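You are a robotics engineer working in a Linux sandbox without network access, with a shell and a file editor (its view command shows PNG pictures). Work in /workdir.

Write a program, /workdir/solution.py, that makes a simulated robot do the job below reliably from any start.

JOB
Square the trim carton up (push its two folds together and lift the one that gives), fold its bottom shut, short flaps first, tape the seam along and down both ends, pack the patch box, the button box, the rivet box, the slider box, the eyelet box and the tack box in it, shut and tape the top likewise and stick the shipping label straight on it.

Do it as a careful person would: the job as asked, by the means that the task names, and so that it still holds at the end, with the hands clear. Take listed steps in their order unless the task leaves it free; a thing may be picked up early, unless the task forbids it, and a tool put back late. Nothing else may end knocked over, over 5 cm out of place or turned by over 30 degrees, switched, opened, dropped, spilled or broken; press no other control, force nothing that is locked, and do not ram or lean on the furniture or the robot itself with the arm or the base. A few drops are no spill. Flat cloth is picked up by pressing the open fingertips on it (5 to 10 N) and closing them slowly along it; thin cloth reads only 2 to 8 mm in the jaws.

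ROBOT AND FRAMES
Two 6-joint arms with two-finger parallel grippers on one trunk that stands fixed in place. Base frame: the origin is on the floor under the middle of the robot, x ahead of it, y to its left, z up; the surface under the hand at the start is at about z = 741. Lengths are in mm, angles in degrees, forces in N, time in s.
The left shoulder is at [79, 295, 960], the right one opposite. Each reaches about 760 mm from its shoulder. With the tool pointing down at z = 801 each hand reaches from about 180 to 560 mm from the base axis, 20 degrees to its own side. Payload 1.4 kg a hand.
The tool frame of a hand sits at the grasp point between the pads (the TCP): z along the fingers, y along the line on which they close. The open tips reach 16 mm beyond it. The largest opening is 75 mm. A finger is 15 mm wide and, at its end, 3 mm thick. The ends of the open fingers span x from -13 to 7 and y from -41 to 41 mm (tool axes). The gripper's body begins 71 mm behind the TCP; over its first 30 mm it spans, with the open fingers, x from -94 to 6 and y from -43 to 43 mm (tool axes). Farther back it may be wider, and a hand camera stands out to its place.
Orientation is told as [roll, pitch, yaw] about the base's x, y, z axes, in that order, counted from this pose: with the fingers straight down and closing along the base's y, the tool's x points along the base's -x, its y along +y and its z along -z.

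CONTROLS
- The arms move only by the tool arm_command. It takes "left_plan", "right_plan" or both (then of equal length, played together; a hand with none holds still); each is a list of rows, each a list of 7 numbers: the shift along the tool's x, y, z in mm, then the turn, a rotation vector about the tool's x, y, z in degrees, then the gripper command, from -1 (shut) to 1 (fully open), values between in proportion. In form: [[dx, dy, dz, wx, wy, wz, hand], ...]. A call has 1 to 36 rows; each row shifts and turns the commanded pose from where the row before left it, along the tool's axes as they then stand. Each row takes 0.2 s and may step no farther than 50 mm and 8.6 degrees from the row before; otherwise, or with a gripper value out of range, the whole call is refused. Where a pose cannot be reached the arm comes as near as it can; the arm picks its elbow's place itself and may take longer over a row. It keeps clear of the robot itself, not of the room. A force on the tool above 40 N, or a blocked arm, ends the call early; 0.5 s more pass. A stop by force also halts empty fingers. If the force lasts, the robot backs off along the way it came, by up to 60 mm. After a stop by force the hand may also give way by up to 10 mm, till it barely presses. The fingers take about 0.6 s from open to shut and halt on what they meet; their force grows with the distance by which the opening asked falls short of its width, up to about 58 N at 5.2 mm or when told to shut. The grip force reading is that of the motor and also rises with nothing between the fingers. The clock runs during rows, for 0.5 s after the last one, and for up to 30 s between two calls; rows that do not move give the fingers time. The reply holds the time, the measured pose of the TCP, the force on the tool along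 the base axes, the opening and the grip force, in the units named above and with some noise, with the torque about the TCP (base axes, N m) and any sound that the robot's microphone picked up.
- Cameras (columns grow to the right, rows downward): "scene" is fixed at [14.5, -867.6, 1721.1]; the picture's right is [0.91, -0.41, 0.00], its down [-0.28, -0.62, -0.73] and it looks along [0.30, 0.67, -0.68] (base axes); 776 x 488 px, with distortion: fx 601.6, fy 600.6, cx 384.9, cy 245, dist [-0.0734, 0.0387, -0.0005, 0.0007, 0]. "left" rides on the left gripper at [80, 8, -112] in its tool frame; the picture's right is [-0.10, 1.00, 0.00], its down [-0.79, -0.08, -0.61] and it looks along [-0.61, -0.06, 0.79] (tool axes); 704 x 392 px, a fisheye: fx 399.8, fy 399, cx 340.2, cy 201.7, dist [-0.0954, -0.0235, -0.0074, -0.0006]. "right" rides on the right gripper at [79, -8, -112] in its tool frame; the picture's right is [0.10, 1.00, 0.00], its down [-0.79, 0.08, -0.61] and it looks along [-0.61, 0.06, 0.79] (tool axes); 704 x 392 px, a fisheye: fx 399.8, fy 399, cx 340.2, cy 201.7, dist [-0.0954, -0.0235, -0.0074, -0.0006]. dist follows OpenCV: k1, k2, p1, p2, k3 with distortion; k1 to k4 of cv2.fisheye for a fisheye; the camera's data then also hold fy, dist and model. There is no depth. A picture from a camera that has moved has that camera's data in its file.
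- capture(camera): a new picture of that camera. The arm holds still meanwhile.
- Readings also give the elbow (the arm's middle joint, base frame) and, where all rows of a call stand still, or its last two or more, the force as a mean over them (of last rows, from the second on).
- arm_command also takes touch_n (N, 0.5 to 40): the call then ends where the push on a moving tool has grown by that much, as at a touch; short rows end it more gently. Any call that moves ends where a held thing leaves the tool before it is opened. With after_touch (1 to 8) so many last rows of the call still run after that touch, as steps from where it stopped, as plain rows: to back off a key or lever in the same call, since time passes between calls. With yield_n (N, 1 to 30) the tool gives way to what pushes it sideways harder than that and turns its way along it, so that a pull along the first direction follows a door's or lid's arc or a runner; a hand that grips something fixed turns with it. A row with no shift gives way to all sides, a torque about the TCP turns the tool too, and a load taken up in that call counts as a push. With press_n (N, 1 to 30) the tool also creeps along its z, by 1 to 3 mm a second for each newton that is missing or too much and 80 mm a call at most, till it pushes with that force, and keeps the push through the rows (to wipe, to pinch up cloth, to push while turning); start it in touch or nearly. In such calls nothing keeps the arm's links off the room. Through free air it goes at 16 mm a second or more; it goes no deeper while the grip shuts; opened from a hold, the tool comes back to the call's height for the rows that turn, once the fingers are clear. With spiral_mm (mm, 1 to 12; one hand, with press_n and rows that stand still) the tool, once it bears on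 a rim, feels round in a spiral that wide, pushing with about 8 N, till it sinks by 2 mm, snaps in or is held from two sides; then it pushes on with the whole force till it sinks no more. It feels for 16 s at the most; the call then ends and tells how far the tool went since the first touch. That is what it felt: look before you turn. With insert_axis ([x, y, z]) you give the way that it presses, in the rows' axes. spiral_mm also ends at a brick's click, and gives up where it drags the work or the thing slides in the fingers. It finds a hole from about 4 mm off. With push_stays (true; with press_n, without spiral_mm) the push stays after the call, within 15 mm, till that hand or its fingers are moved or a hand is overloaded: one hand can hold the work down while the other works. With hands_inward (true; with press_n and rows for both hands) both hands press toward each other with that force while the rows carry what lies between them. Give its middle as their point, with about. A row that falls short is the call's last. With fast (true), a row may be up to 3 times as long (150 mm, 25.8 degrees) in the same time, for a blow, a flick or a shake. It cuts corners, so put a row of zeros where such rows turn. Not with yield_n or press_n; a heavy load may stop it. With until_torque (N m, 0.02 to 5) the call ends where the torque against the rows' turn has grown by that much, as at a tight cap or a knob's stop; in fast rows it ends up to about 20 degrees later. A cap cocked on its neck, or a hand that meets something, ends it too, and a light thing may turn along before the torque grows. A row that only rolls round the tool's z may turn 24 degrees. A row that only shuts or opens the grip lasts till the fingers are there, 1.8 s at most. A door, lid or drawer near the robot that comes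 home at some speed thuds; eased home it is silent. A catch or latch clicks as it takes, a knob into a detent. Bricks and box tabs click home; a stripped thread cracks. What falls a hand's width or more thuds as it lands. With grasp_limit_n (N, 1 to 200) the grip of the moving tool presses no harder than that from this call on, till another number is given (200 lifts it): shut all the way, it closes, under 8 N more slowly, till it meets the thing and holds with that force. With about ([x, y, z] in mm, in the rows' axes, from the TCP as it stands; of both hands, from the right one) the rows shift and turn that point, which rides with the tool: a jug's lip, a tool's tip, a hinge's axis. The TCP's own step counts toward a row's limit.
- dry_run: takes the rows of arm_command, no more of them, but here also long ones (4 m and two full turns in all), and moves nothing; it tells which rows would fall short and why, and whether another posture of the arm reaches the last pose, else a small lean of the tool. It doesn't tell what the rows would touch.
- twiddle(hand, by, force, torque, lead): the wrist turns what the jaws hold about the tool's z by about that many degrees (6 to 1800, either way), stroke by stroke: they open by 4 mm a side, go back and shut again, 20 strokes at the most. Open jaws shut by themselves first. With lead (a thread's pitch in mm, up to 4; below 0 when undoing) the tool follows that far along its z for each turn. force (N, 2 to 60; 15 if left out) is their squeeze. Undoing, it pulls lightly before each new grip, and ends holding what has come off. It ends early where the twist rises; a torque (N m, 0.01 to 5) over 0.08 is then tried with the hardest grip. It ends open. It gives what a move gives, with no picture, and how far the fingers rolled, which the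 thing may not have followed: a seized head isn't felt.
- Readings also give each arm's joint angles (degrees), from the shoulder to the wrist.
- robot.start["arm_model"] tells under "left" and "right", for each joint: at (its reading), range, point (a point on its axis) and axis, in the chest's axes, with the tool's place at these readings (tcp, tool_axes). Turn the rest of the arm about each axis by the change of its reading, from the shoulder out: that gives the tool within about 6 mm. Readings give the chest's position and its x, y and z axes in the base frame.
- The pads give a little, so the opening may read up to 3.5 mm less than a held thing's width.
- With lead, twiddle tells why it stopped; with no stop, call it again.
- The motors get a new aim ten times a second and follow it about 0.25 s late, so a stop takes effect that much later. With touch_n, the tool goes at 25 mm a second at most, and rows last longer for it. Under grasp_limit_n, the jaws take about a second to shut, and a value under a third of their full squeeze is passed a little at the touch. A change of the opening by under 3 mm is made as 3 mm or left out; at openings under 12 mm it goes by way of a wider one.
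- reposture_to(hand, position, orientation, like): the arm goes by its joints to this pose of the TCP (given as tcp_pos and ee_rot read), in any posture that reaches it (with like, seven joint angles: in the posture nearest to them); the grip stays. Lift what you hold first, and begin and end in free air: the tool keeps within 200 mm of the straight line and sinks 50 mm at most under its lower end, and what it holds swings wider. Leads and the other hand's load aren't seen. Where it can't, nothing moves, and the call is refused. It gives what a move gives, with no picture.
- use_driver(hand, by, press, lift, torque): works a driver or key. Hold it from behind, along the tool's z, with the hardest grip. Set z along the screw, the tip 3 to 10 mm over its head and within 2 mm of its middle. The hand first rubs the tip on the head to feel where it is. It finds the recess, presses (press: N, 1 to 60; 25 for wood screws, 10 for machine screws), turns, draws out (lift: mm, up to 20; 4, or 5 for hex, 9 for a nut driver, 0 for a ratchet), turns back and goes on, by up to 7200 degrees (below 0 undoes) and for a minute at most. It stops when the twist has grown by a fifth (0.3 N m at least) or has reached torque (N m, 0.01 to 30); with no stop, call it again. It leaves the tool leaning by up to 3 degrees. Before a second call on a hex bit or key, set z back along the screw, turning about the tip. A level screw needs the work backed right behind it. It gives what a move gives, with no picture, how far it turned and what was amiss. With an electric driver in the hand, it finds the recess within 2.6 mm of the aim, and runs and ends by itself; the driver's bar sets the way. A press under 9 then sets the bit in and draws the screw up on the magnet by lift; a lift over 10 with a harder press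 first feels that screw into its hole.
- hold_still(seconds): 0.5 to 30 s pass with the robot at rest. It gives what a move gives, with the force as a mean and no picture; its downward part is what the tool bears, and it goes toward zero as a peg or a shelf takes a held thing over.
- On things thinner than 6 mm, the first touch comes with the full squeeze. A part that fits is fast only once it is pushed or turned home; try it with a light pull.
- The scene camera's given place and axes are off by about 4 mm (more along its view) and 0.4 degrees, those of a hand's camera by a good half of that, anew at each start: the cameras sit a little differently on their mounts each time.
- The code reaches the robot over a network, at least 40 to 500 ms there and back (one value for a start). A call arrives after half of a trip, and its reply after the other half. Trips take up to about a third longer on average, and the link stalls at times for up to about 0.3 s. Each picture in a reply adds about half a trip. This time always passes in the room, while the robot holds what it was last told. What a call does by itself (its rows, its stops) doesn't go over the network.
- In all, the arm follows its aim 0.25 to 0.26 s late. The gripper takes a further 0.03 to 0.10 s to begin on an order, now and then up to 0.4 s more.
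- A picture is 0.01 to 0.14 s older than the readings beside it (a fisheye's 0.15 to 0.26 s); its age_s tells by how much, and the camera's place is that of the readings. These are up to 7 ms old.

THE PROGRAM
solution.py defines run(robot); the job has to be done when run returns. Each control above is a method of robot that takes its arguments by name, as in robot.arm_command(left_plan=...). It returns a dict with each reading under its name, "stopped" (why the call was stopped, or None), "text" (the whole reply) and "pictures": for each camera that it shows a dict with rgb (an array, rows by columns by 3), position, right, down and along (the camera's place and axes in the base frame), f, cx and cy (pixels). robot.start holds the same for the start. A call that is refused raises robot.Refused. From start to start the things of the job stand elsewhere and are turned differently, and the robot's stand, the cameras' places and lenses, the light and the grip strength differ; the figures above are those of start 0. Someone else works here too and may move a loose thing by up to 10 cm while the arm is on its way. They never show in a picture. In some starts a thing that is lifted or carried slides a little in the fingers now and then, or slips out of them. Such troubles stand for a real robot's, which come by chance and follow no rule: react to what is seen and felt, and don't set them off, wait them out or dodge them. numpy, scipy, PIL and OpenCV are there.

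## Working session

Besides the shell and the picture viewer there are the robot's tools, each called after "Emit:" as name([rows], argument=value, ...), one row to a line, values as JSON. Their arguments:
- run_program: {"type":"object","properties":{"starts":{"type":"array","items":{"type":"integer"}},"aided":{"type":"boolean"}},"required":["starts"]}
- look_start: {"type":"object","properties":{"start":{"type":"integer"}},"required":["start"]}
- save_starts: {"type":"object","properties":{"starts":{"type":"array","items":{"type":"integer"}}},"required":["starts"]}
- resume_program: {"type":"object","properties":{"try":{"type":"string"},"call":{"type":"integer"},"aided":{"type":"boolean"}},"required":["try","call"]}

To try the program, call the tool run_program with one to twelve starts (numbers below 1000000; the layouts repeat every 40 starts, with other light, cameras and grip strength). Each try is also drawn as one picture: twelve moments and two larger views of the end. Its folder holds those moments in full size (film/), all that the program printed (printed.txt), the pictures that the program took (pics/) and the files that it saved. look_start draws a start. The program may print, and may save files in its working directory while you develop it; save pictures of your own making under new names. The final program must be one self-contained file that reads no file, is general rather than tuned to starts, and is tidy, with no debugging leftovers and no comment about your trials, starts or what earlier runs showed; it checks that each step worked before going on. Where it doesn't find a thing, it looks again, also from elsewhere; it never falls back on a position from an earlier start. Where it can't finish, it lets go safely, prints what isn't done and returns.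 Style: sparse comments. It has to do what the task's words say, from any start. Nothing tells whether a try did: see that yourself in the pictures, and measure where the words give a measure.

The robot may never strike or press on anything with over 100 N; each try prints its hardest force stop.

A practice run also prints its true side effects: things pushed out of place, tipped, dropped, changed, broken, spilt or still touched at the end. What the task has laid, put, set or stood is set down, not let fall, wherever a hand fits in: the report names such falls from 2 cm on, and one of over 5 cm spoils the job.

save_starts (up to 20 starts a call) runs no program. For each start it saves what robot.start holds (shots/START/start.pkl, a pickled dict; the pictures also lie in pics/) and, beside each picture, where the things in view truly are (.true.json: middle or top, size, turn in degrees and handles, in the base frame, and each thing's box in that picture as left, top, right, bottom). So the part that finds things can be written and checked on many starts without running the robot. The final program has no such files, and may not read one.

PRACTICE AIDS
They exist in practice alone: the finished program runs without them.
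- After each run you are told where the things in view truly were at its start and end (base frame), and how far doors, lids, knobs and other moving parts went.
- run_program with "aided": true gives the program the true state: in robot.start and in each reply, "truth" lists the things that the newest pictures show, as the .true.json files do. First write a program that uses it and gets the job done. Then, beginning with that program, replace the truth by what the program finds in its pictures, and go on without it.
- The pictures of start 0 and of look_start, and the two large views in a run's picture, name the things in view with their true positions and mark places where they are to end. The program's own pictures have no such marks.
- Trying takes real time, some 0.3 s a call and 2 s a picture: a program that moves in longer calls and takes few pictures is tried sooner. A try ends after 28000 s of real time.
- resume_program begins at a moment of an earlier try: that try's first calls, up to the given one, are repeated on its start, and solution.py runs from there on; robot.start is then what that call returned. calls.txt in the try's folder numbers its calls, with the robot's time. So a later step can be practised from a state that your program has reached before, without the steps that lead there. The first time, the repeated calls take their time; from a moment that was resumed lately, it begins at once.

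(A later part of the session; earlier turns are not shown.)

```bash
cd /workdir && cat devlib.py mk.py dev2.py r1.py src/c_calib.py last.sh lastpic.sh
```

```text
# ======== dev only
import json, pickle, base64, traceback
np.set_printoptions(suppress=True, linewidth=200, precision=1)
_LOG = open("log.txt", "w")
_print = print
def print(*a):
    _print(*a, file=_LOG, flush=True)
def I(v):
    return ",".join("%d" % round(x) for x in np.ravel(v))
KNOWN = ("taken","stopped","text","pictures","truth","time_s","chest position","chest axes")
class Rec:
    def __init__(self, r):
        self._r, self.n, self.a = r, RESUME["n"] if RESUME else 0, None
        self.start, self.Refused = r.start, r.Refused
        self.mock = hasattr(type(r), "mock")
        self.f = open("state.txt", "w"); self.mem = {}
        self.truth = {t["name"]: t for t in r.start.get("truth", [])}; self.cur = dict(self.truth)
        if RESUME:
            self.start.update({k: v for k, v in RESUME["last"].items() if k not in r.start})
            self.mem = pickle.loads(base64.b64decode(RESUME["mem"])) if isinstance(RESUME["mem"], str) else {}
        self.start.setdefault("arm_model", MODEL); self.start.setdefault("chest position", [0, 0, 960])
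    def __getattr__(self, name):
        def call(**kw):
            out = getattr(self._r, name)(**kw)
            self.n += 1; a = self.a
            if name == "capture" and "truth" in out:
                self.cur = {t["name"]: t for t in out["truth"]}; self.truth.update(self.cur)
            if out.get("stopped"): print("  STOP #%d" % self.n, out["stopped"][:150])
            for k in out:
                if k not in KNOWN and not k.startswith(SIDES): print("  KEY #%d" % self.n, k, str(out[k])[:200])
            cmd = {s: [a.sent[s][0].tolist(), a.sent[s][1].tolist()] for s in SIDES}
            if out.get("stopped"):
                for s in SIDES:
                    if s + "_plan" in kw: cmd[s] = [out[s + "_tcp_pos"], rpy(*out[s + "_ee_rot"]).tolist()]
            self.mem["_arms"] = (a.error, a.weight, a.load, a.room)
            last = {k: v for k, v in {**a.last, **out}.items() if k.startswith(SIDES) or k == "time_s"}
            self.f.write(json.dumps({"n": self.n, "cmd": cmd, "grip": a.grip, "last": last, "mem": base64.b64encode(pickle.dumps(self.mem)).decode(), "truth": list(self.cur.values()) if name == "capture" else None}) + "\n"); self.f.flush()
            return out
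        return call
def attach(r, a):
    r.a = a
    if r.mock: r._r.a = a; r._r.rec = r
    if RESUME:
        if RESUME["cmd"]: a.sent = {s: (np.array(v[0]), np.array(v[1])) for s, v in RESUME["cmd"].items()}
        a.grip = RESUME["grip"]
        if "_arms" in r.mem:
            fixed = a.room["fixed"]; a.error, a.weight, a.load, a.room = r.mem["_arms"]; a.room["fixed"] = fixed
        a.correct(a.error)
    return a
def mkarms(robot):
    r = Rec(robot); return attach(r, Arms(r))
def true_carton(T, like):
    """The true carton, labelled as near as possible to the carton 'like'."""
    names = ("front", "left", "back", "right")
    g = [v["now"] if "back" not in k else 180 - v["now"] for k, v in T.items() if k.endswith("wall") and k.startswith("trim")]
    g = g[0] if g else 90
    d = V(-cos(g), sin(g), 0) * 86.5
    L = {"front": -d, "back": d, "left": V(-121.5, 0, 0), "right": V(121.5, 0, 0)}
    d = V(cos(g), sin(g), 0) * 86.5; L["front"], L["back"] = -d, d
    A, B, W = [], [], []
    for n, t in T.items():
        k = n.split()
        if n == "trim carton": A.append(L["front"]); B.append(t["centre"])
        elif n.startswith("trim carton") and k[-1] == "wall": A.append(L[k[2]]); B.append(t["centre"])
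        elif n.startswith("trim carton") and k[-1] == "flap":
            A.append(L[k[2]] + EZ * (50.5 if k[2] in ("front", "back") else 47) * (1 if k[3] == "top" else -1)); B.append(t["pivot"])
    if len(A) < 3: return None
    A, B = np.array(A, float), np.array(B, float)
    best = None
    for sx in (1, -1):
        A2 = A * V(sx, 1, 1)
        r, e = Rot.align_vectors(B - B.mean(0), A2 - A2.mean(0))
        if best is None or e < best[0] - 1 or (sx == HAND and e < best[0] + 1): best = (e, r.as_matrix(), A2, sx)
    e, R, A2, sx = best
    c = B.mean(0) - R @ A2.mean(0)
    S = max((np.diag(s) for s in ((1, 1, 1), (-1, -1, 1), (1, -1, -1), (-1, 1, -1))), key=lambda S: np.trace(like.R.T @ R @ S))
    g = g if sx == 1 else 180 - g
    out = Carton(c, R @ S, g if S[2, 2] > 0 else 180 - g, like.flaps)
    for i, o in enumerate((-EY, EX, EY, -EX)):
        o = S @ o
        nm = "front" if o[1] < -.5 else "back" if o[1] > .5 else "right" if o[0] * sx > 0 else "left"
        for k, top in ((i, S[2, 2] > 0), (i + 4, S[2, 2] < 0)):
            t = T.get("trim carton %s %s flap" % (nm, "top" if top else "bottom"))
            if t: out.flaps[k] = t["now"]
    out.err = e
    return out
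HAND = 1
def show(C):
    return "C %s yaw %.0f e3 %s shear %.0f flaps %s | %s" % (I(C.centre), math.degrees(math.atan2(-C.R[0, 0], C.R[1, 0])), I(C.R[:, 2] * 100), C.shear, I(C.flaps[:4]), I(C.flaps[4:]))
def see(a, C, cam="scene", quiet=False):
    a.picture(cam); r = a.robot
    if not r.mock:
        C = true_carton(r.cur, C) or C
        if not quiet: print("      #%d" % r.n, show(C), "e%.0f" % getattr(C, "err", -1))
    a.room["carton"] = C.panels()
    return C
def expect(a, C):
    a.room["carton"] = C.panels(); return C
def rep(a, s, pt=V(0, 0, 16)):
    p, R = a.pose(s)
    return "%s %s rpy %s lag %s F %s w %.1f" % (s[0], I(p), I(to_rpy(R)), I(a.cmd[s][0] - p), I(a.force(s, pt)), a.width(s))
def cheat(a, start=7):
    a.correct({s: np.array(e) for s, e in CAL[start].items()})
MODEL = {'left': {'at': [14.68, 11.43, 0.0, 97.04, 71.39, 90.0, 14.83], 'range': [[-148.0, 173.0], [-88.0, 118.0], [0.0, 0.0], [2.0, 175.0], [-88.0, 88.0], [2.0, 178.0], [-118.0, 118.0]], 'point': [[60.0, 300.0, -40.9], [79.3, 294.9, 0.0], [79.3, 294.9, 0.0], [130.0, 281.6, 258.8], [373.1, 217.9, 238.0], [411.5, 207.9, 164.1], [373.4, 217.9, 128.7]], 'axis': [[0.0, 0.0, -1.0], [0.2535, 0.9673, 0.0], [0.0, 0.0, 0.0], [0.2535, 0.9673, 0.0], [0.2535, 0.9673, 0.0], [0.9673, -0.2535, 0.0024], [-0.0023, 0.0007, 1.0]], 'slides': [False, False, False, False, False, False, False], 'tcp': [329.7, 217.7, -2.4], 'tool_axes': [[-1.0, -0.0025, -0.0023], [-0.0025, 1.0, -0.0007], [0.0023, -0.0007, -1.0]]}, 'right': {'at': [44.82, 18.21, 0.0, 88.3, 73.09, 90.15, 44.75], 'range': [[-148.0, 173.0], [-88.0, 118.0], [0.0, 0.0], [2.0, 175.0], [-88.0, 88.0], [2.0, 178.0], [-118.0, 118.0]], 'point': [[60.0, -300.0, -40.9], [74.2, -285.9, 0.0], [74.2, -285.9, 0.0], [132.7, -227.7, 250.8], [311.4, -50.2, 238.7], [339.8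, -22.0, 165.0], [312.0, -49.7, 129.4]], 'axis': [[0.0, 0.0, 1.0], [-0.7049, 0.7093, 0.0], [0.0, 0.0, 0.0], [-0.7049, 0.7093, 0.0], [-0.7049, 0.7093, 0.0], [-0.7093, -0.7049, -0.0071], [0.0069, 0.0031, -1.0]], 'slides': [False, False, False, False, False, False, False], 'tcp': [268.9, -49.3, -1.9], 'tool_axes': [[-1.0, -0.0012, -0.0069], [-0.0012, 1.0, 0.0031], [0.0069, 0.0031, -1.0]]}}
CAL = {7: {'left': [-0.17, -0.04, -0.04, 3.93, -2.53, 6.23, 18.86, 10.68, -0.77, -0.96, -2.91, -1.42, -0.02, -0.05, 0.01], 'right': [0.37, -0.13, 0.49, -2.89, 1.5, 2.14, -4.93, 2.52, 8.0, 0.22, -0.99, -1.1, -0.01, 0.21, 0.02]}, 0: {'left': [0.39, -0.18, 0.08, 1.65, 0.78, -1.22, 10.36, -0.88, 0.05, 1.8, 1.4, 0.62, 0.08, -0.03, -0.0], 'right': [-0.25, -0.31, 0.45, 2.87, -0.54, -3.35, 16.4, 1.17, 1.84, 3.49, -2.03, -3.09, 0.21, -0.13, 0.01]}, 3: {'left': [0.01, -0.2, 0.03, 1.8, -0.18, 1.53, 10.63, 1.57, 1.6, -0.51, -1.45, 3.03, 0.01, 0.17, 0.01], 'right': [0.01, 0.33, 0.35, 0.39, -0.08, 1.91, 8.74, -2.2, 8.93, 1.74, 0.23, -3.52, 0.07, 0.12, -0.01]}, 12: {'left': [-0.34, -0.18, -0.38, -5.17, -1.56, -2.31, -21.37, 1.66, 3.42, -0.27, 0.84, -2.52, 0.08, 0.22, -0.02], 'right': [0.46, -0.71, 1.07, 4.68, 1.31, 0.37, 25.62, 2.5, 4.3, -1.1, 0.17, 1.53, 0.07, -0.43, -0.0]}}
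"""mk.py test.py [try call]: builds solution.py and runs it on the mock."""
import sys, json, os, glob, traceback, time
R = None
if len(sys.argv) > 2:
    d = glob.glob("/workdir/runs/%03d_*" % int(sys.argv[2]))[0]
    R = [x for x in map(json.loads, open(d + "/state.txt")) if x["n"] == int(sys.argv[3])][0]
    R.pop("truth", None)
src = "".join(open(f).read() for f in sorted(glob.glob("/workdir/src/*.py"))) + "\nRESUME = %r\n" % R + open("devlib.py").read() + open(sys.argv[1]).read()
open("solution.py", "w").write(src)
os.chdir("tmp")
M = {}
exec(compile(src, "/workdir/solution.py", "exec"), M)
import numpy as np, pickle
class Mock:
    mock = True
    class Refused(Exception): pass
    def __init__(s):
        d = pickle.load(open("/workdir/shots/%s/start.pkl" % os.environ.get("S", "7"), "rb"))
        s.start = d; s.t = 0
        s.kin = {h: M["Kin"](d["arm_model"][h], np.array(d["chest position"])) for h in M["SIDES"]}
        if R: d.update(R["last"])
        s.P = {h: (np.array(d[h + "_tcp_pos"], float), M["rpy"](*d[h + "_ee_rot"])) for h in M["SIDES"]}
        if R and R["cmd"]: s.P = {h: tuple(map(np.array, v)) for h, v in R["cmd"].items()}
        s.q = {h: s.kin[h].ik(*s.P[h], np.array(d[h + "_joint angles"])[M["Kin"].J])[0] for h in M["SIDES"]}
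        s.m = dict(s.q)
        s.w = {h: d[h + "_grip_width"] for h in M["SIDES"]}
        d.update(s.reply())
    def reply(s):
        d = {"stopped": None, "time_s": s.t, "text": ""}
        for h in M["SIDES"]:
            p, Rm = s.kin[h].chain(s.m[h])[:2]
            d.update({h + "_tcp_pos": p.tolist(), h + "_ee_rot": M["to_rpy"](Rm).tolist(), h + "_force": [0,0,0], h + "_finger_force": 0, h + "_torque": [0,0,0], h + "_grip_width": s.w[h], h + "_joint angles": np.insert(s.q[h], 2, 0).tolist()})
        return d
    def arm_command(s, left_plan=None, right_plan=None, **kw):
        plans = {h: r for h, r in (("left", left_plan), ("right", right_plan)) if r}
        low = {}; a = s.a
        def note(k, v, lim):
            if v < lim: low[k] = min(low.get(k, 99), round(v))
        for i in range(len(left_plan or right_plan)):
            for h, rows in plans.items():
                r = rows[i]
                assert np.linalg.norm(r[:3]) <= 50 and np.linalg.norm(r[3:6]) <= 8.6, r
                p, Rm = s.P[h]
                s.P[h] = p + Rm @ r[:3], Rm @ M["from_rotvec"](r[3:6]); s.w[h] = round(37.5 * (r[6] + 1))
                s.q[h] = s.kin[h].ik(*s.P[h], s.q[h])[0]
                s.m[h] = np.clip(s.m[h], s.q[h] - M["SLACK"], s.q[h] + M["SLACK"])
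                note(h[0] + ":joint", s.kin[h].margin(s.q[h]), 5)
            B = {h: a.spheres(h, a.true(h, s.m[h]) + a.droop(h, s.q[h])) for h in M["SIDES"]}
            def lab(h, k):
                n = len(B[h][0]); nl = len(a.load[h]); nf = n - 15 - nl - 17
                return "finger" if k < nf else "body" if k < nf + 12 else "wrist" if k < nf + 14 else "cam" if k < nf + 17 else "load" if k < n - 15 else "arm"
            for h in plans:
                P, r = B[h]
                for g, boxes in a.room.items():
                    for j, (c, Rb, half) in enumerate(boxes):
                        d = np.linalg.norm(np.maximum(np.abs((P[:-2] - c) @ Rb) - half, 0), axis=1) - r[:-2]
                        for k in np.where(d < 8)[0]:
                            if lab(h, k) != "finger" or g != "carton": note("%s:%s-%s%d" % (h[0], lab(h, k), g, j), d[k], 8)
                note(h[0] + ":self", (M["cdist"](P[:-13], P[-6:]) - r[:-13, None] - r[-6:]).min(), 15)
            d = M["cdist"](B["left"][0], B["right"][0]) - B["left"][1][:, None] - B["right"][1]
            i, j = np.unravel_index(d.argmin(), d.shape); note(lab("left", i) + "/" + lab("right", j), d.min(), 20)
        if low: M["print"]("!", "#%d" % (s.rec.n + 1), " ".join("%s=%d" % kv for kv in low.items()))
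        s.t += 0.2 * len(left_plan or right_plan) + 0.8
        return s.reply()
    def hold_still(s, seconds): return s.reply()
    def capture(s, camera): return {"pictures": s.start["pictures"]}
t0 = time.time()
try:
    m = Mock(); M["run"](m); print("mock ok, %.0f s (cpu %.0f)" % (m.t, time.time() - t0))
except Exception:
    print("after call", m.rec.n, "".join(traceback.format_exc().splitlines(True)[-13:]))
print("".join(l for l in open("log.txt") if l.startswith("!") or os.environ.get("V")))
import json,pickle,glob,sys
exec("".join(open(f).read() for f in sorted(glob.glob("/workdir/src/*.py"))))
np.set_printoptions(suppress=True,precision=1,linewidth=200)
def load(f):
    f=f[:-4] if f.endswith('.png') else f
    d=json.load(open(f+'.json')); d['rgb']=cv2.imread(f+'.png')[:,:,::-1].copy(); return Cam(d)
def start(s): return pickle.load(open(f'/workdir/shots/{s}/start.pkl','rb'))
def truth(s):
    T={}
    for c in ['scene','left','right']:
        for t in json.load(open(f'/workdir/shots/{s}/pics/000_{c}.true.json'))['things']: T[t['name']]=t
    return T
def save(f,ims,cols=None):
    if not isinstance(ims,list): ims=[ims]
    cols=cols or len(ims)
    ims=[np.dstack([i]*3) if i.ndim==2 else i for i in ims]
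    h=max(i.shape[0] for i in ims); w=max(i.shape[1] for i in ims)
    ims=[np.pad(i,((0,h-i.shape[0]+2),(0,w-i.shape[1]+2),(0,0))) for i in ims]
    while len(ims)%cols: ims.append(ims[0]*0)
    cv2.imwrite(f,np.vstack([np.hstack(ims[k:k+cols]) for k in range(0,len(ims),cols)])[:,:,::-1])
class _R: pass
def arms(s=7):
    r=_R(); r.start=start(s); return Arms(r)
def I(v): return ",".join("%d" % round(x) for x in np.ravel(v))
def run(robot):
    a = mkarms(robot); r = a.robot
    C = see(a, stand(379,42,0,793,flaps=(0,0,0,0,90,90,90,90)))
    boxes = {n: box_at(n, *v) for n, v in {"patch box": (414,428,-121), "button box": (325,491,-136), "slider box": (504,487,28), "rivet box": (494,307,-19), "tack box": (361,346,72)}.items()}; set_boxes(a, boxes)
    C = turn_carton(a, C, 400, 30, -15)
    for name in [n for n in BOXES if n != "eyelet box"]:
        set_boxes(a, boxes, name)
        if pack_grip(a, boxes[name], name)[0] < 6: restage(a, boxes, name, None)
        pack(a, C, boxes, name); C = see(a, C)
    a.travel(left=look_pose(a, "left", C.centre, C.centre + V(-30,0,300))); a.picture("left")


# ---------------------------------------------------------------- self-calibration

# For each arm: joint zeros, shift of its base, shift and turn of its camera; and how far each may be off.
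SPREAD = V(0.4, 0.5, 0.5, 4, 2.5, 4, 2, 2, 2, 2.4, 2.4, 2.4, 0.25, 0.25, 0.25)


def soften(r):
    """Residuals whose squares grow only slowly for outliers."""
    return np.sign(r) * np.sqrt(np.log1p(r * r))


def finger_mask(cam):
    """True where a hand camera sees past its own fingers, open or shut."""
    mask = np.hypot(*(np.mgrid[:cam.h, :cam.w][::-1] - cam.c[:, None, None])) < 0.86 * cam.f[0]
    mask = mask.astype(np.uint8)
    outline = [(90, 392), (90, 300), (225, 135), (275, 135), (275, 310), (415, 310), (415, 125), (470, 125), (615, 295), (615, 392)]
    return cv2.fillPoly(mask, [np.array(outline)], 0)


def keypoints(cam):
    grey = cv2.cvtColor(cam.rgb, cv2.COLOR_RGB2GRAY)
    points, words = cv2.SIFT_create(contrastThreshold=0.025).detectAndCompute(grey, finger_mask(cam))
    if len(points) < 2:
        return np.zeros((2, 3)), np.zeros((2, 128))
    return cam.rays([k.pt for k in points]) @ cam.R, np.sqrt(words / words.sum(1, keepdims=True))


def ray_misses(places, turns, pairs):
    """By how many pixels the two rays of each matched point miss each other."""
    i, j = pairs[:, 0].astype(int), pairs[:, 1].astype(int)
    a, b = np.einsum("nij,nj->ni", turns[i], pairs[:, 2:5]), np.einsum("nij,nj->ni", turns[j], pairs[:, 5:8])
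    base = places[j] - places[i]
    return 400 * (np.cross(a, b) * base).sum(1) / np.sqrt((np.cross(a, base) ** 2 + np.cross(b, base) ** 2).sum(1) + 1e-9)


def fit_errors(kin, views):
    """The arms' hidden errors, from hand pictures of the same still scene."""
    found = [keypoints(view) for view in views]
    pairs = []
    for i, (rays_i, words_i) in enumerate(found):
        for j, (rays_j, words_j) in enumerate(found[:i]):
            apart = np.sqrt(np.maximum(2 - 2 * words_i @ words_j.T, 0))
            best, two = apart.argmin(1), np.partition(apart, 1, axis=1)
            good = np.flatnonzero((two[:, 0] < 0.72 * two[:, 1]) & (apart.argmin(0)[best] == np.arange(len(best))))
            if len(good) >= 6:
                pairs += [(i, j, *rays_i[k], *rays_j[best[k]]) for k in good[::1 + len(good) // 60]]
    if len(pairs) < 300:
        raise Failed("the hand cameras show too little to calibrate the arms")
    pairs = np.array(pairs)
    home = {s: kin[s].ik(V(400, 300 * SIGN[s], 800), R_DOWN, V(0, 40, 110, 30, 90, 0))[0] for s in SIDES}

    def errors(x):
        out = {s: e * SPREAD for s, e in zip(SIDES, x.reshape(2, -1))}
        for s, e in out.items():
            e[6:9] += kin[s].chain(home[s])[0] - kin[s].chain(home[s] + e[:6] + kin[s].sag(home[s]))[0]
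        return out

    def misses(x):
        error = errors(x)
        places, turns = zip(*[camera_pose(kin[view.side], view, error[view.side]) for view in views])
        return ray_misses(np.array(places), np.array(turns), pairs)

    x = np.zeros(2 * len(SPREAD))
    for scale in (16, 5, 2, 0.8):
        x = least_squares(lambda x, scale=scale: np.r_[soften(misses(x) / scale) * 0.4, x], x, max_nfev=10).x
    return errors(x), float(np.median(np.abs(misses(x))))
#!/bin/bash
d=$(ls -d /workdir/runs/* | tail -1); echo $d; cat $d/log.txt; cp $d/film.png /workdir/tmp/film.png
#!/bin/bash
d=$(ls -d /workdir/runs/* | tail -1); cat $d/log.txt; n=$(basename $d | cut -d_ -f1); python3 /workdir/vw.py $n "$@"
```

```bash
cd /workdir && sed -n '/^def run/,$p' runs/014_start7/solution.py | head -70; grep -n "^def " runs/014_start7/solution.py | tail -20; cat runs/014_start7/log.txt 2>/dev/null | head -50; cat vw.py
```

```text
def run(robot):
    b = Bot(robot)
    t = b.truth["trim carton"]
    O = V(*t["centre"][:2], 741); yaw = t["yaw"] + 90
    u = rz(yaw) @ V(0, -1, 0); w = rz(yaw) @ V(1, 0, 0)
    P = lambda a, c, h: O + u * a + w * c + EZ * h
    RR = lambda r, p=0: rz(yaw) @ rpy(r, 0, 0) @ turn(V(0,1,0), p)
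    c = -10
    b.quiet = True
    b.go(left=tip(P(-135, c, 40), RR(-50)), right=tip(P(305, c, 40), RR(45)))
    b.go(left=tip(P(-135, c, -12), RR(-50)), right=tip(P(305, c, -12), RR(45)), step=15)
    b.go(left=tip(P(-105, c, -12), RR(-50)), right=tip(P(270, c, -3), RR(47)), step=8)
    b.snap("right")
    b.quiet = False
    b.go(right=tip(P(260,c,55), RR(47)), step=8)
    for k in range(1,8):
        b.go(left=tip(P(-105+k*6, c, -12), RR(-50-k)), right=tip(P(260-k*10,c,55+2*k), RR(47+k*1.5)), step=5)
        th = 180-b.truth["trim carton back wall"]["now"]
        if th > 6 or b.last["stopped"]: break
    def arc(a, roll, du, dz, pitch=0):
        R = RR(roll, pitch)
        return P(120 + 170*math.cos(math.radians(a)) + du, c, 5 + 170*math.sin(math.radians(a)) + dz) - R @ V(0, 6.5, -6), R, -1
    b.go(left=tip(P(-108, c, -12), RR(-55)), right=arc(28, 30, -35, 0), step=8)
    for a, ro, du, dz, pi in ((45,15,-25,-8,0),(60,5,-20,-10,-5),(75,-5,-16,-12,-10),(90,-15,-14,-14,-15),(105,-25,-10,-18,-20)):
        b.go(right=arc(a,ro,du,dz,pi), step=8)
    b.snap("scene"); b.tell()
    b.go(right=arc(108,-30,0,-32,-25), step=8)
    b.go(left=tip(P(-170, c, 10), RR(-62)), step=10)
    b.go(left=tip(P(-300, c, 120), RR(-45)), step=30)
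    for a, ro, du, dz, pi in ((120,-30,0,-30,-25),(135,-25,0,-28,-25),(150,-20,5,-22,-25)):
        b.go(right=arc(a,ro,du,dz,pi), step=8)
    b.snap("scene"); b.tell()
    for a, ro, du, dz, pi in ((135,-20,0,-10,-25),(115,-20,0,-5,-25),(95,-15,5,-5,-25),(70,-10,20,10,-25)):
        b.go(right=arc(a,ro,du,dz,pi), step=12)
    b.snap("scene"); b.tell()
    b.hold(10)
11:def V(*a):
15:def unit(v):
20:def turn(axis, deg):
24:def rz(deg):
28:def rpy(r, p, y):
32:def to_rpy(R):
36:def rotvec(R):
40:def from_rotvec(w):
44:def axes(z, x):
51:def wrap(a, period=360.0):
247:def print(*a):
250:def I(v):
254:def run(robot):
r 9 382,-306,807 47,0,-3 e 3,-21,-14 -5,-2,1 F 1,-6,-1 w 0.0  
    [408.0, -33.0, 753.0] -92.0 4 bw=178 lw=2 rw=2
l 10 402,77,739 -51,0,-3 e 8,12,7 0,-1,1 F 1,8,8 w 0.0  
r 10 382,-296,809 49,0,-3 e 5,-30,-15 -7,-2,0 F 0,-9,-1 w 0.0  
    [411.0, -33.0, 753.0] -92.0 5 bw=178 lw=2 rw=2
l 11 402,71,739 -52,0,-3 e 12,17,7 1,-1,2 F -1,10,6 w 0.0  
r 11 383,-286,810 50,0,-3 e 9,-40,-18 -9,-4,0 F 1,-13,-1 w 0.0  
    [414.0, -33.0, 752.0] -92.0 4 bw=178 lw=2 rw=2
l 13 401,65,739 -53,0,-3 e 16,22,7 2,-2,2 F 1,12,7 w 0.0  
r 13 383,-277,812 52,0,-3 e 14,-48,-22 -11,-5,0 F 1,-14,-1 w 0.0  
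    [419.0, -33.0, 752.0] -91.0 4 bw=178 lw=2 rw=2
l 14 401,59,738 -54,0,-3 e 18,27,7 3,-1,3 F -2,17,10 w 0.0  
r 14 384,-267,814 53,0,-3 e 17,-56,-25 -13,-6,0 F 1,-18,0 w 0.0  
    [421.0, -33.0, 743.0] -91.0 0 bw=168 lw=12 rw=12
l 16 402,86,738 -55,0,-3 e 16,12,7 1,-2,2 F -3,6,6 w 0.0  
r 16 384,-272,817 30,0,-3 e 6,-35,-11 -8,-2,0 F -2,-10,0 w 0.0  
    [419.0, -23.0, 743.0] -92.0 0 bw=162 lw=18 rw=18
r 17 385,-254,851 15,0,-3 e 1,-33,-5 -7,0,0 F 2,-9,2 w 0.0  
    [417.0, -24.0, 743.0] -93.0 0 bw=147 lw=33 rw=33
r 19 387,-225,877 5,-5,-3 e -2,-35,2 -7,0,0 F 0,-9,4 w 0.0  
    [417.0, -24.0, 743.0] -93.0 0 bw=133 lw=47 rw=47
r 21 389,-189,893 -5,-10,-2 e -3,-32,13 -7,0,0 F -5,-7,6 w 0.0  
    [417.0, -24.0, 743.0] -93.0 0 bw=116 lw=64 rw=64
r 23 392,-148,898 -16,-14,1 e -4,-27,24 -6,0,1 F -3,-5,10 w 0.0  
    [417.0, -24.0, 744.0] -93.0 1 bw=99 lw=81 rw=81
r 25 394,-109,890 -26,-18,6 e -1,-9,8 -2,0,0 F -4,-4,0 w 0.0  
    [414.0, -27.0, 744.0] -93.0 1 bw=71 lw=109 rw=109
    [414.0, -27.0, 744.0] -93.0 1 bw=71 lw=109 rw=109
r 27 395,-110,874 -32,-21,10 e 3,0,11 0,-1,0 F 0,-1,3 w 0.0  
    [414.0, -28.0, 745.0] -93.0 1 bw=64 lw=116 rw=116
l 29 406,149,759 -62,0,-3 e 0,-1,2 0,0,0 F -2,-1,2 w 0.0  
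    [411.0, -27.0, 743.0] -91.0 0 bw=65 lw=115 rw=115
l 31 412,276,872 -45,0,-3 e -2,-2,-4 -1,1,0 F 3,1,-2 w 0.0  
    [411.0, -27.0, 743.0] -91.0 0 bw=65 lw=115 rw=115
r 33 396,-78,862 -32,-21,10 e 0,-4,5 0,0,0 F -3,-4,0 w 0.0  
    [411.0, -23.0, 743.0] -91.0 0 bw=54 lw=126 rw=126
r 35 398,-43,836 -27,-23,8 e 1,-10,12 -2,0,0 F -1,-4,4 w 0.0  
    [414.0, -16.0, 743.0] -91.0 0 bw=45 lw=135 rw=135
r 37 399,-20,806 -22,-23,6 e 2,-24,38 -5,-1,1 F -1,-1,12 w 0.0  
    [416.0, -6.0, 743.0] -91.0 0 lw=135 rw=135
    [416.0, -6.0, 743.0] -91.0 0 lw=135 rw=135
r 39 398,-42,853 -22,-23,6 e -1,-5,-4 -2,1,0 F 1,2,0 w 0.0  
    [415.0, -2.0, 743.0] -92.0 0 lw=133 rw=133
r 41 396,-91,892 -22,-23,6 e 0,1,-2 -1,0,0 F 4,5,1 w 0.0  
    [415.0, -1.0, 743.0] -92.0 0 bw=69 lw=111 rw=111
r 43 392,-152,907 -16,-24,4 e -1,1,-3 -1,0,0 F 2,2,0 w 0.0  
    [415.0, -1.0, 743.0] -92.0 0 bw=90 lw=90 rw=90
r 45 388,-240,912 -11,-25,2 e 1,0,-1 0,0,0 F 4,2,0 w 0.0  
    [415.0, -1.0, 743.0] -92.0 0 bw=91 lw=89 rw=89
    [415.0, -1.0, 743.0] -92.0 0 bw=91 lw=89 rw=89
"""vw.py run cols scale [x0,y0,x1,y1 crop for scene] [indices]: montage of the run's pictures"""
import sys,glob,cv2,numpy as np
d=glob.glob('/workdir/runs/%03d_*'%int(sys.argv[1].split(':')[0]))
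d=[x for x in d if ':' not in sys.argv[1] or x.endswith('start'+sys.argv[1].split(':')[1])][0]
cols,sc=int(sys.argv[2]),float(sys.argv[3])
fs=sorted(glob.glob(d+'/pics/*.png'),key=lambda f:int(f.split('/')[-1].split('_')[0]))
crop=eval(sys.argv[4]) if len(sys.argv)>4 else None
if len(sys.argv)>5:
    sel=sys.argv[5]
    fs=[f for f in fs if sel in f] if sel.isalpha() else [fs[i] for i in eval(sel+',')]
ims=[]
for f in fs:
    i=cv2.imread(f); s=sc
    if crop and 'scene' in f: i=i[crop[1]:crop[3],crop[0]:crop[2]]
    elif crop: s=sc*(crop[2]-crop[0])/i.shape[1]
    i=cv2.resize((255*(i/255.)**.75).astype(np.uint8),None,fx=s,fy=s,interpolation=cv2.INTER_CUBIC if s>1 else cv2.INTER_AREA)
    cv2.putText(i,f.split('/')[-1][:-4],(4,14),0,0.45,(0,255,255),1); ims.append(i)
h=max(i.shape[0] for i in ims); w=max(i.shape[1] for i in ims)
ims=[np.pad(i,((0,h-i.shape[0]+2),(0,w-i.shape[1]+2),(0,0))) for i in ims]
while len(ims)%cols: ims.append(ims[0]*0)
cv2.imwrite('/workdir/tmp/m.png',np.vstack([np.hstack(ims[k:k+cols]) for k in range(0,len(ims),cols)]))
```

View /workdir/start0/pics/000_scene.png

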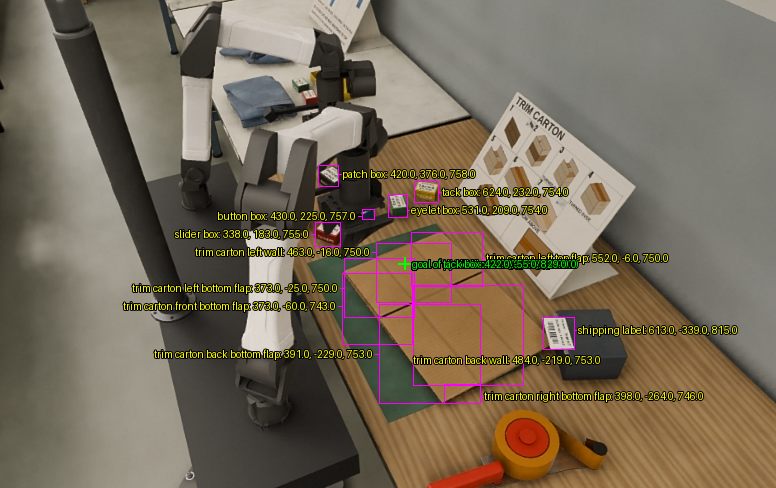

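```bash
cd /workdir && for n in 038 040 041 042 043 047 048; do echo "== $n"; sed -n '/^def run/,$p' runs/${n}_start7/solution.py | cut -c1-260; done
```

```text
== 038
def run(robot):
    a = mkarms(robot); cheat(a)
    C = see(a, stand(401,2,0))
    ix = {"left":1,"right":3}
    HW = {s: hinge(C, ix[s]) for s in SIDES}
    def P(s,*x,**k): return pusher(a,s,*HW[s],*x,**k)
    a.travel(**{s:P(s,0,68,60,75,0,off=25)[0] for s in SIDES})
    for x in [(0,68,60,75,60,75),(15,68,58,75,220,60),(30,68,52,75,300,45),(45,66,45,75,340,33),(60,64,38,75,360,20),(75,62,33,75,380,10),(90,61,30,75,400,0),(105,60,28,73,420,0),(120,60,26,62,440,0),(135,60,24,50,400,0),(146,60,22,40,350,0)]:
        tg = {s:P(s,*x) for s in SIDES}
        a.go(step=8,**{s:tg[s][0] for s in SIDES})
        print(x[0], [(I(a.force(s,tg[s][1])), I(tipat(a,s,tg[s][1])-tg[s][2]), a.width(s)) for s in SIDES])
        C.flaps[[1,3]] = x[0]; C = see(a, C)
    for x in [(120,60,26,70,0),(90,61,30,75,0),(60,64,38,75,0)]:
        a.go(step=12,**{s:P(s,*x)[0] for s in SIDES})
    C = see(a, C)
    a.go(**{s:P(s,30,120,50,75,0)[0] for s in SIDES})
    C = see(a, C)
== 040
def run(robot):
    a = mkarms(robot); r = a.robot
    a.room["feeder"] = [block((577,-409,778),(60,60,37),rz(5))]
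    C = see(a, stand(400,0,-3,flaps=(0,93,0,93,0,0,0,0)))
    a.travel(right=(V(400,-560,900), rpy(0,-30,-15)))
    t = gun_seen(a) or {"yaw":-6,"handles":[[392,-615,769]]}
    O, G = gun_frame(t)
    take_gun(a, O, G, gun_grip(25,s=1)); gun_seen(a)
    G = rz(60); O = V(330,-520,769) + G@V(35,0,0)
    put_gun(a, O, G, gun_grip(25,s=1)); t = gun_seen(a)
    r.mem["gun"] = gun_frame(t) if t else (O,G)
    C = turn_carton(a, C, 395, -55, 57)
    ix = {"left":0,"right":2}; gam = {"left":32,"right":5}
    HW = {s: hinge(C, ix[s]) for s in SIDES}
    def P(s,*x,**k): return pusher(a,s,*HW[s],*x,gam=gam[s],**k)
    a.go(rows=3, **{s:(*a.cmd[s],SHUT) for s in SIDES})
    a.travel(**{s:P(s,0,68,50,0,0,off=30)[0] for s in SIDES})
    for th,T,psi in [(0,60,75),(15,280,60),(30,400,45),(45,450,33),(60,480,20),(75,500,10),(90,520,0)]:
        tg = {s:P(s,th,68,50-th*20/90,0,T,psi) for s in SIDES}
        a.go(step=8,**{s:tg[s][0] for s in SIDES})
        print(th, [(I(a.force(s,tg[s][1])), I(tipat(a,s,tg[s][1])-tg[s][2])) for s in SIDES])
        C.flaps[[0,2]] = th; C = see(a, C)
    a.go(step=12,**{s:[P(s,th,r_,35,0,0,off=o)[0] for th,r_,o in ((70,68,0),(45,68,0),(30,80,30))] for s in SIDES})
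    C.flaps[[0,2]] = 48; C = see(a, C); r.mem["C"] = (C.centre, C.R, C.shear, C.flaps)
    a.picture("left")
== 041
def run(robot):
    a = mkarms(robot); r = a.robot
    C = see(a, stand(388,-47,55,flaps=(0,90,0,90,0,0,0,0)))
    ix = {"left":0,"right":2}; gam = {"left":32,"right":10}
    HW = {s: hinge(C, ix[s]) for s in SIDES}
    def P(s,*x,**k): return pusher(a,s,*HW[s],*x,gam=gam[s],**k)
    a.go(rows=3, **{s:(*a.cmd[s],SHUT) for s in SIDES})
    a.travel(**{s:P(s,0,70,50,0,0,off=30)[0] for s in SIDES})
    push_pair(a, C, ix, gam, [(th,70,50-th*20/90,0) for th in np.arange(0,91,7.5)], True)
    a.go(step=12,**{s:[P(s,th,r_,35,0,0,off=o)[0] for th,r_,o in ((70,68,0),(45,68,0),(30,80,30))] for s in SIDES})
    C.flaps[[0,2]] = 48; C = see(a, C); r.mem["C"] = (C.centre, C.R, C.shear, C.flaps)
    a.picture("left")
    a.travel(left=REST)
    take_gun(a, *r.mem["gun"], gun_grip(20)); gun_seen(a)
    a.jaws("left", 1)
    a.travel(left=straddle(a,C,50,35,72,0,up=85)[0])
    for up,gap,F in [(50,72,2),(35,62,12),(18,52,15),(0,48,17)]:
        P,pt,X = straddle(a,C,50,35,gap,F,up=up)
        a.go(left=P, step=10); print(up, I(a.force("left",pt)), I(tipat(a,"left",pt)-X))
        C = see(a, C)
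== 042
def run(robot):
    a = mkarms(robot); r = a.robot
    C = stand(386,-48,55,flaps=(90,90,90,90,0,0,0,0)); expect(a, C)
    T = Taper(a, C, gun_grip(20))
    a.travel(right=T.pose(-175,-45,-3), speed=0.7)
    T.to(-150,-48,-3, free=(0,1,2)); T.to(-145,-48,-3, free=(0,1,2)); shot(a,C)
    T.to(-135,-48,-3, fm=2, free=(1,2)); T.to(-135,-48,-3, fm=5, free=(1,2)); shot(a,C)
    T.to(-135,-25,-3, fm=5,fz=2); T.to(-135,-5,0, fm=4,fz=3); shot(a,C)
    T.to(-131,9,2, fm=4,fz=-1); T.to(-120,12,4, fm=3,fz=-5); T.to(-90,12,6, fm=3,fz=-7); shot(a,C,"scene","left")
    T.to(-50,12,8, fm=3,fz=-8);T.to(-10,12,10, fm=3,fz=-8); shot(a,C,"scene","left")
== 043
def run(robot):
    a = mkarms(robot); r = a.robot
    C = stand(385,-49,55,flaps=(90,90,90,90,0,0,0,0)); expect(a, C)
    T = Taper(a, C, gun_grip(20))
    T.to(-10,12,8, fm=1,fz=-9)
    a.go(left=straddle(a,C,60,35,48,0,up=12)[0], step=12); shot(a,C)
    H,w = hinge(C,0)
    side = lambda F,off: pusher(a,"left",H,w,90,34,35,0,F*34,gam=30,off=off)[0]
    a.go(left=[straddle(a,C,50,35,0,0,up=20,n=52)[0], side(0,12), side(16,0)], step=12); shot(a,C)
    for d,f in ((30,15),(65,24),(95,33),(115,40)): T.to(d,12,f, fm=1,fz=-6)
    shot(a,C)
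    T.to(128,9,44, fm=0.5,fz=-3); T.to(135,0,46, fm=-1,fz=-2); shot(a,C)
    T.to(135,-25,46, fm=-3,fz=-1); T.to(135,-52,46, fm=-3,fz=-1); shot(a,C)
    for f in (35,25,15,5):
        T.to(135,-52,f, fm=-3,fz=-1); shot(a,C)
    T.to(150,-70,5); T.to(175,-70,5); shot(a,C); T.to(185,40,15, step=15); shot(a,C)
    a.go(left=side(0,40), step=12); shot(a,C,"scene","left")
== 047
def run(robot):
    a = mkarms(robot); r = a.robot
    C = stand(386,-49,55,flaps=(90,90,90,90,0,0,0,0)); expect(a, C)
    T = Taper(a, C, gun_grip(20))
    T.to(122,12,44, fm=0,fz=-5); T.to(128,9,45, fm=0,fz=-3); T.to(133,0,46, fm=0,fz=-2); T.to(134,-6,46, fm=-2,fz=-2)
    T.to(134,-6,46, fm=-6,fz=-2)
    for h in (-14,-22,-30,-38,-46,-54): T.to(134,h,46, fm=-6,fz=-2)
    shot(a,C)
    T.to(134,-54,46,0,0); T.to(150,-54,42,0,0); T.to(165,-54,35,0,0);T.to(180,-54,30,0,0); T.to(175,-10,25,0,0); T.to(160,70,25,0,0);  T.to(160,150,15,0,0)
    a.go(left=pusher(a,"left",*hinge(C,0),90,34,35,0,0,gam=30,off=60)[0]); a.room["fixed"].pop(); shot(a,C)
    O, G = r.mem["gun"]; P = on_gun(O, G, gun_grip(20)); a.travel(right=(P[0]+EZ*100, P[1]), speed=0.7); shot(a,C)
    a.jaws("left", 1); m = C.R[:,0]
    a.travel(left=look_pose(a,"left",C.centre+m*122, C.centre+m*250+V(70,60,160))); shot(a,C,"left")
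== 048
def run(robot):
    a = mkarms(robot); r = a.robot
    C = stand(385,-43,59,flaps=(90,90,90,90,0,0,0,0)); expect(a, C)
    put_gun(a, *r.mem["gun"], gun_grip(20)); gun_seen(a); C = see(a, C)
    R = stand(0,0,90).R
    C = carry(a, C, 1, (420,-20), R)
    R = turn(EY, 90) @ R
    C = carry(a, C, 1, (385,-10), R, look=True)
    C = carry(a, C, 1, (365,0), turn(EY, 90) @ R, look=True)
```

```bash
cd /workdir && cat runs/042_start7/log.txt | cut -c1-220 | head -40; cat runs/047_start7/log.txt | cut -c1-260 | tail -32; python3 vw.py 47 3 0.7
```

```text
#157 (-150, -48, -3) at -149,4,-48 phi -4 roll -0 F 0,-1,-1 w 21.8 L -4,0,-21
#158 (-145, -48, -3) at -145,2,-48 phi -4 roll -0 F 0,-1,-1 w 21.8 L -4,0,-21
      #159 C 385,-49,877 yaw 55 e3 0,0,100 shear 88 flaps 90,90,90,90 | 0,0,0,0 e2
#160 (-135, -48, -3) at -147,3,-47 phi -2 roll -0 F 2,-1,-2 w 21.8 L -4,0,-21
#161 (-135, -48, -3) at -149,5,-47 phi -2 roll -0 F 5,-2,-2 w 21.8 L -4,0,-21
      #162 C 385,-49,877 yaw 55 e3 0,0,100 shear 88 flaps 90,90,90,90 | 0,0,0,0 e2
#163 (-135, -25, -3) at -149,1,-23 phi -2 roll -1 F 5,-2,-1 w 21.8 L -4,0,-21
#164 (-135, -5, 0) at -141,-14,11 phi 1 roll -3 F 3,-1,-1 w 21.8 L -4,0,-21
      #165 C 385,-49,877 yaw 55 e3 0,0,100 shear 88 flaps 90,90,90,90 | 0,0,0,0 e1
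#166 (-131, 9, 2) at -67,6,16 phi -8 roll -0 F 1,0,-5 w 21.8 L -4,0,-21
#167 (-120, 12, 4) at -61,7,16 phi -5 roll 0 F 1,-2,-9 w 21.8 L -4,0,-21
#168 (-90, 12, 6) at -45,0,17 phi -1 roll -0 F 1,-2,-12 w 21.8 L -4,0,-21
      #169 C 385,-49,877 yaw 55 e3 0,0,100 shear 88 flaps 90,90,90,90 | 0,0,0,0 e2
      #170 C 385,-49,877 yaw 55 e3 0,0,100 shear 88 flaps 90,90,90,90 | 0,0,0,0 e2
#171 (-50, 12, 8) at -13,-4,18 phi 2 roll -1 F 1,-2,-12 w 21.8 L -4,0,-21
#172 (-10, 12, 10) at 5,-4,19 phi 6 roll -1 F 1,-2,-12 w 21.8 L -4,0,-21
      #173 C 385,-49,877 yaw 55 e3 0,0,100 shear 88 flaps 90,90,90,90 | 0,0,0,0 e2
      #174 C 385,-49,877 yaw 55 e3 0,0,100 shear 88 flaps 90,90,90,90 | 0,0,0,0 e2
#185 (122, 12, 44) at 118,1,13 phi 44 roll -0 F 0,-1,-5 w 21.8 L -2,1,-16
#186 (128, 9, 45) at 119,2,12 phi 45 roll 0 F 1,0,-3 w 21.8 L -2,1,-16
#187 (133, 0, 46) at 133,-5,2 phi 45 roll -1 F 0,0,-2 w 21.8 L -2,1,-16
#188 (134, -6, 46) at 136,-1,-9 phi 45 roll -0 F -2,0,-1 w 21.8 L -2,1,-16
  KEY #189 heard rip
  TEXT #189 heard: rip
#189 (134, -6, 46) at 125,10,-9 phi 47 roll 1 F -5,0,-1 w 21.8 L 0,0,-15
#190 (134, -14, 46) at 127,7,-14 phi 47 roll 1 F -7,-2,-3 w 21.8 L 0,0,-15
  KEY #191 heard rip
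  TEXT #191 heard: rip
#191 (134, -22, 46) at 127,2,-21 phi 47 roll 1 F -7,-3,-3 w 21.8 L 0,0,-15
#192 (134, -30, 46) at 127,0,-29 phi 47 roll 1 F -7,-2,-3 w 21.8 L 0,0,-15
#193 (134, -38, 46) at 127,0,-37 phi 47 roll 1 F -7,-2,-3 w 21.8 L 0,0,-15
  KEY #194 heard rip
  TEXT #194 heard: rip
#194 (134, -46, 46) at 128,0,-45 phi 47 roll 1 F -7,-3,-3 w 21.8 L 0,0,-15
#195 (134, -54, 46) at 128,-1,-53 phi 47 roll 1 F -7,-2,-3 w 21.8 L 0,0,-15
      #196 C 395,-54,877 yaw 58 e3 0,0,100 shear 88 flaps 90,90,90,90 | 0,0,0,0 e1
#197 (134, -54, 46) at 131,-10,-53 phi 45 roll -1 F 0,-1,-1 w 21.8 L 0,0,-15
#198 (150, -54, 42) at 144,-5,-55 phi 42 roll -0 F 1,1,1 w 21.8 L 0,0,-15
#199 (165, -54, 35) at 164,-3,-55 phi 35 roll -0 F 0,0,-1 w 21.8 L 0,0,-15
#200 (180, -54, 30) at 180,-3,-55 phi 30 roll -0 F 0,1,0 w 21.8 L 0,0,-15
#201 (175, -10, 25) at 175,0,-12 phi 25 roll -0 F 0,0,0 w 21.8 L 0,0,-15
  KEY #202 heard snap
  TEXT #202 heard: snap
#202 (160, 70, 25) at 162,1,74 phi 24 roll -1 F -1,-1,-2 w 21.8 L 0,0,-15
#203 (160, 150, 15) at 157,-1,156 phi 15 roll -1 F 0,-1,-2 w 21.8 L 0,0,-15
      #205 C 385,-43,877 yaw 59 e3 0,0,100 shear 88 flaps 90,90,90,90 | 0,0,0,0 e2
      #208 C 385,-43,877 yaw 59 e3 0,0,100 shear 88 flaps 90,90,90,90 | 0,0,0,0 e2
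      #211 C 385,-43,877 yaw 59 e3 0,0,100 shear 88 flaps 90,90,90,90 | 0,0,0,0 e2
```

View /workdir/tmp/m.png

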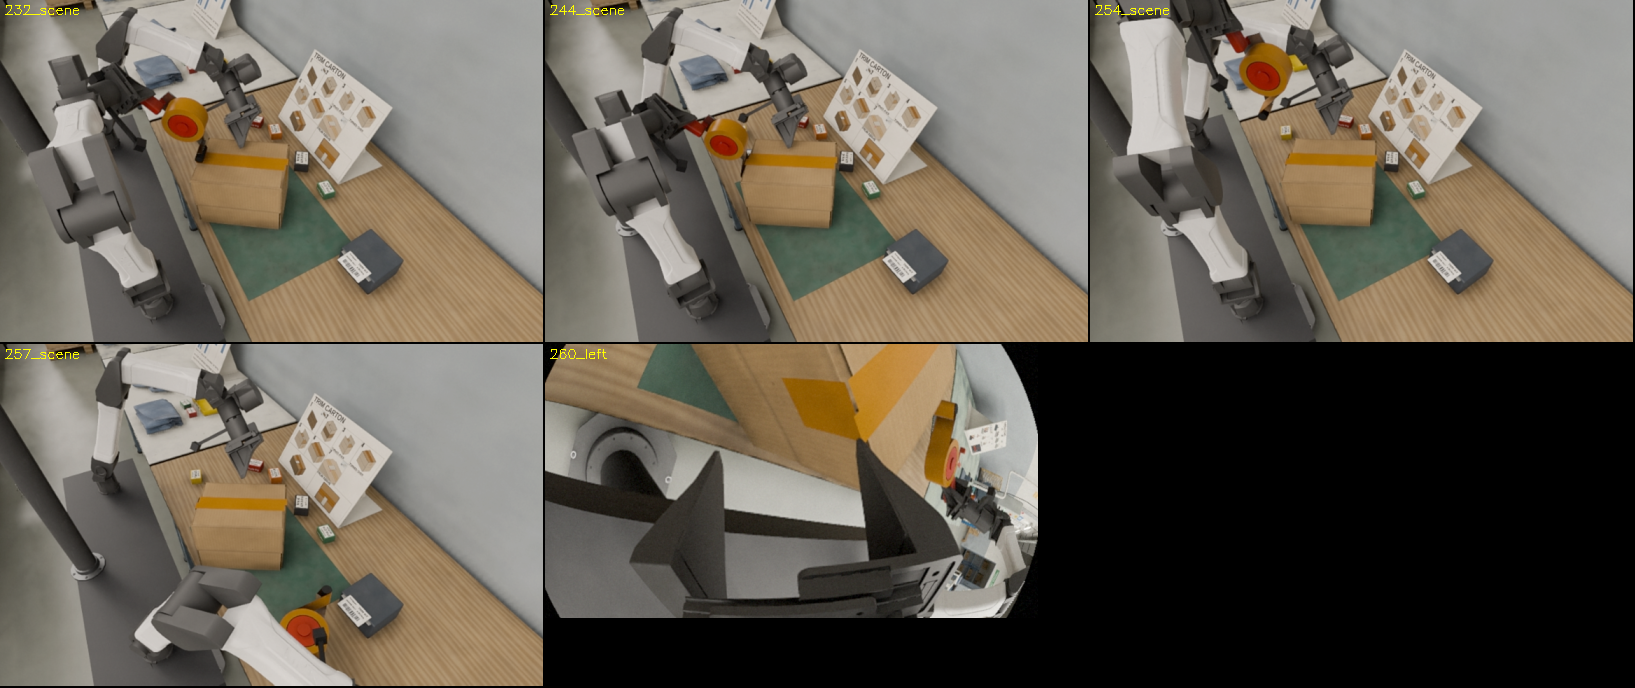

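```bash
cd /workdir && ls runs/055_start7 runs/055_start7/film | head -40; tail -c 1800 runs/055_start7/printed.txt; python3 - <<'E'
import json
names={}
for r in ('047','055'):
  for l in open('/workdir/runs/%s_start7/state.txt'%r):
    x=json.loads(l)
    for t in x['truth'] or []:
        names[t['name']]=t
for n,t in names.items():
    if 'wall' in n or 'flap' in n: continue
    print({k:v for k,v in t.items() if k not in ('box',)})
E
```

```text
runs/055_start7:
calls.txt
film
film.png
log.txt
pics
printed.txt
solution.py
state.txt

runs/055_start7/film:
00_538s.png
01_539s.png
02_556s.png
03_560s.png
04_590s.png
05_632s.png
06_634s.png
07_672s.png
08_709s.png
09_711s.png
10_751s.png
11_758s.png
{'name': 'trim carton', 'centre': [473.0, 7.0, 793.0], 'size': [240.0, 101.0, 4.0], 'yaw': -106.0, 'tilt': 90, 'foot_top_z': [743.0, 844.0]}
{'name': 'patch box', 'centre': [423.0, 19.0, 763.0], 'size': [68.0, 50.0, 36.0], 'yaw': 73.0, 'tilt': 0, 'foot_top_z': [745.0, 781.0]}
{'name': 'trim carton inside', 'top': [390.0, 30.0, 749.0], 'size': [228.0, 158.0], 'yaw': -106.0}
{'name': 'button box', 'centre': [357.0, 38.0, 762.0], 'size': [65.0, 45.0, 34.0], 'yaw': 76.0, 'tilt': 0, 'foot_top_z': [745.0, 779.0]}
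{'name': 'rivet box', 'centre': [416.0, 22.0, 796.0], 'size': [60.0, 42.0, 30.0], 'yaw': -106.0, 'tilt': 0, 'foot_top_z': [781.0, 811.0]}
{'name': 'slider box', 'centre': [355.0, 29.0, 794.0], 'size': [60.0, 42.0, 30.0], 'yaw': -105.0, 'tilt': 0, 'foot_top_z': [779.0, 809.0]}
{'name': 'eyelet box', 'centre': [635.0, -131.0, 754.0], 'size': [55.0, 40.0, 28.0], 'yaw': 81.0, 'tilt': 0, 'foot_top_z': [740.0, 768.0]}
{'name': 'tack box', 'centre': [418.0, 21.0, 825.0], 'size': [55.0, 40.0, 28.0], 'yaw': -106.0, 'tilt': 0, 'foot_top_z': [811.0, 839.0]}
{'name': 'shipping label', 'centre': [516.0, -414.0, 815.0], 'size': [76.0, 44.0, 0.0], 'yaw': -85.0, 'tilt': 0, 'foot_top_z': [815.0, 816.0]}
{'name': 'red tape gun', 'centre': [346.0, -463.0, 769.0], 'size': [307.0, 125.0, 58.0], 'yaw': 59.0, 'tilt': 0, 'foot_top_z': [740.0, 798.0], 'handles': [[313.0, -552.0, 769.0]]}
{'name': 'folded small jeans', 'centre': [353.0, 878.0, 779.0], 'size': [186.0, 241.0, 26.0], 'yaw': -179.0, 'tilt': 0, 'foot_top_z': [764.0, 793.0]}
{'name': 'barb box', 'centre': [508.0, 835.0, 753.0], 'size': [55.0, 40.0, 26.0], 'yaw': -94.0, 'tilt': 0, 'foot_top_z': [740.0, 766.0]}
{'name': 'yellow tray', 'centre': [620.0, 880.0, 755.0], 'size': [190.0, 130.0, 30.0], 'yaw': -90.0, 'tilt': 0, 'foot_top_z': [740.0, 770.0]}
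```

```bash
cd /workdir && cat > tmp/top.py <<'E'
exec(open('dev2.py').read())
ims=[]
for s in range(20):
    cam=load(f'shots/{s}/pics/000_scene.png'); T=truth(s)
    xs=np.arange(900,150,-3.6); ys=np.arange(720,-800,-3.6)
    P=np.stack(np.broadcast_arrays(xs[:,None],ys[None,:],741.),-1)
    im=cam.sample(P).copy(); im=(255*(im/255.)**.7).astype(np.uint8)
    px=lambda p:(int((720-p[1])/3.6),int((900-p[0])/3.6))
    for x in (400,600,700): cv2.line(im,px((x,720)),px((x,-800)),(0,255,255),1)
    cv2.line(im,px((900,0)),px((150,0)),(0,255,255),1)
    for n,t in T.items():
        if n.split()[0] in 'patch button rivet slider eyelet tack'.split(): cv2.circle(im,px(t['centre']),5,(255,0,255),-1)
    cv2.putText(im,str(s),(4,16),0,.6,(255,0,0),2); ims.append(im)
save('tmp/m.png',ims,4)
E
python3 tmp/top.py
```

```text
(no output)
```

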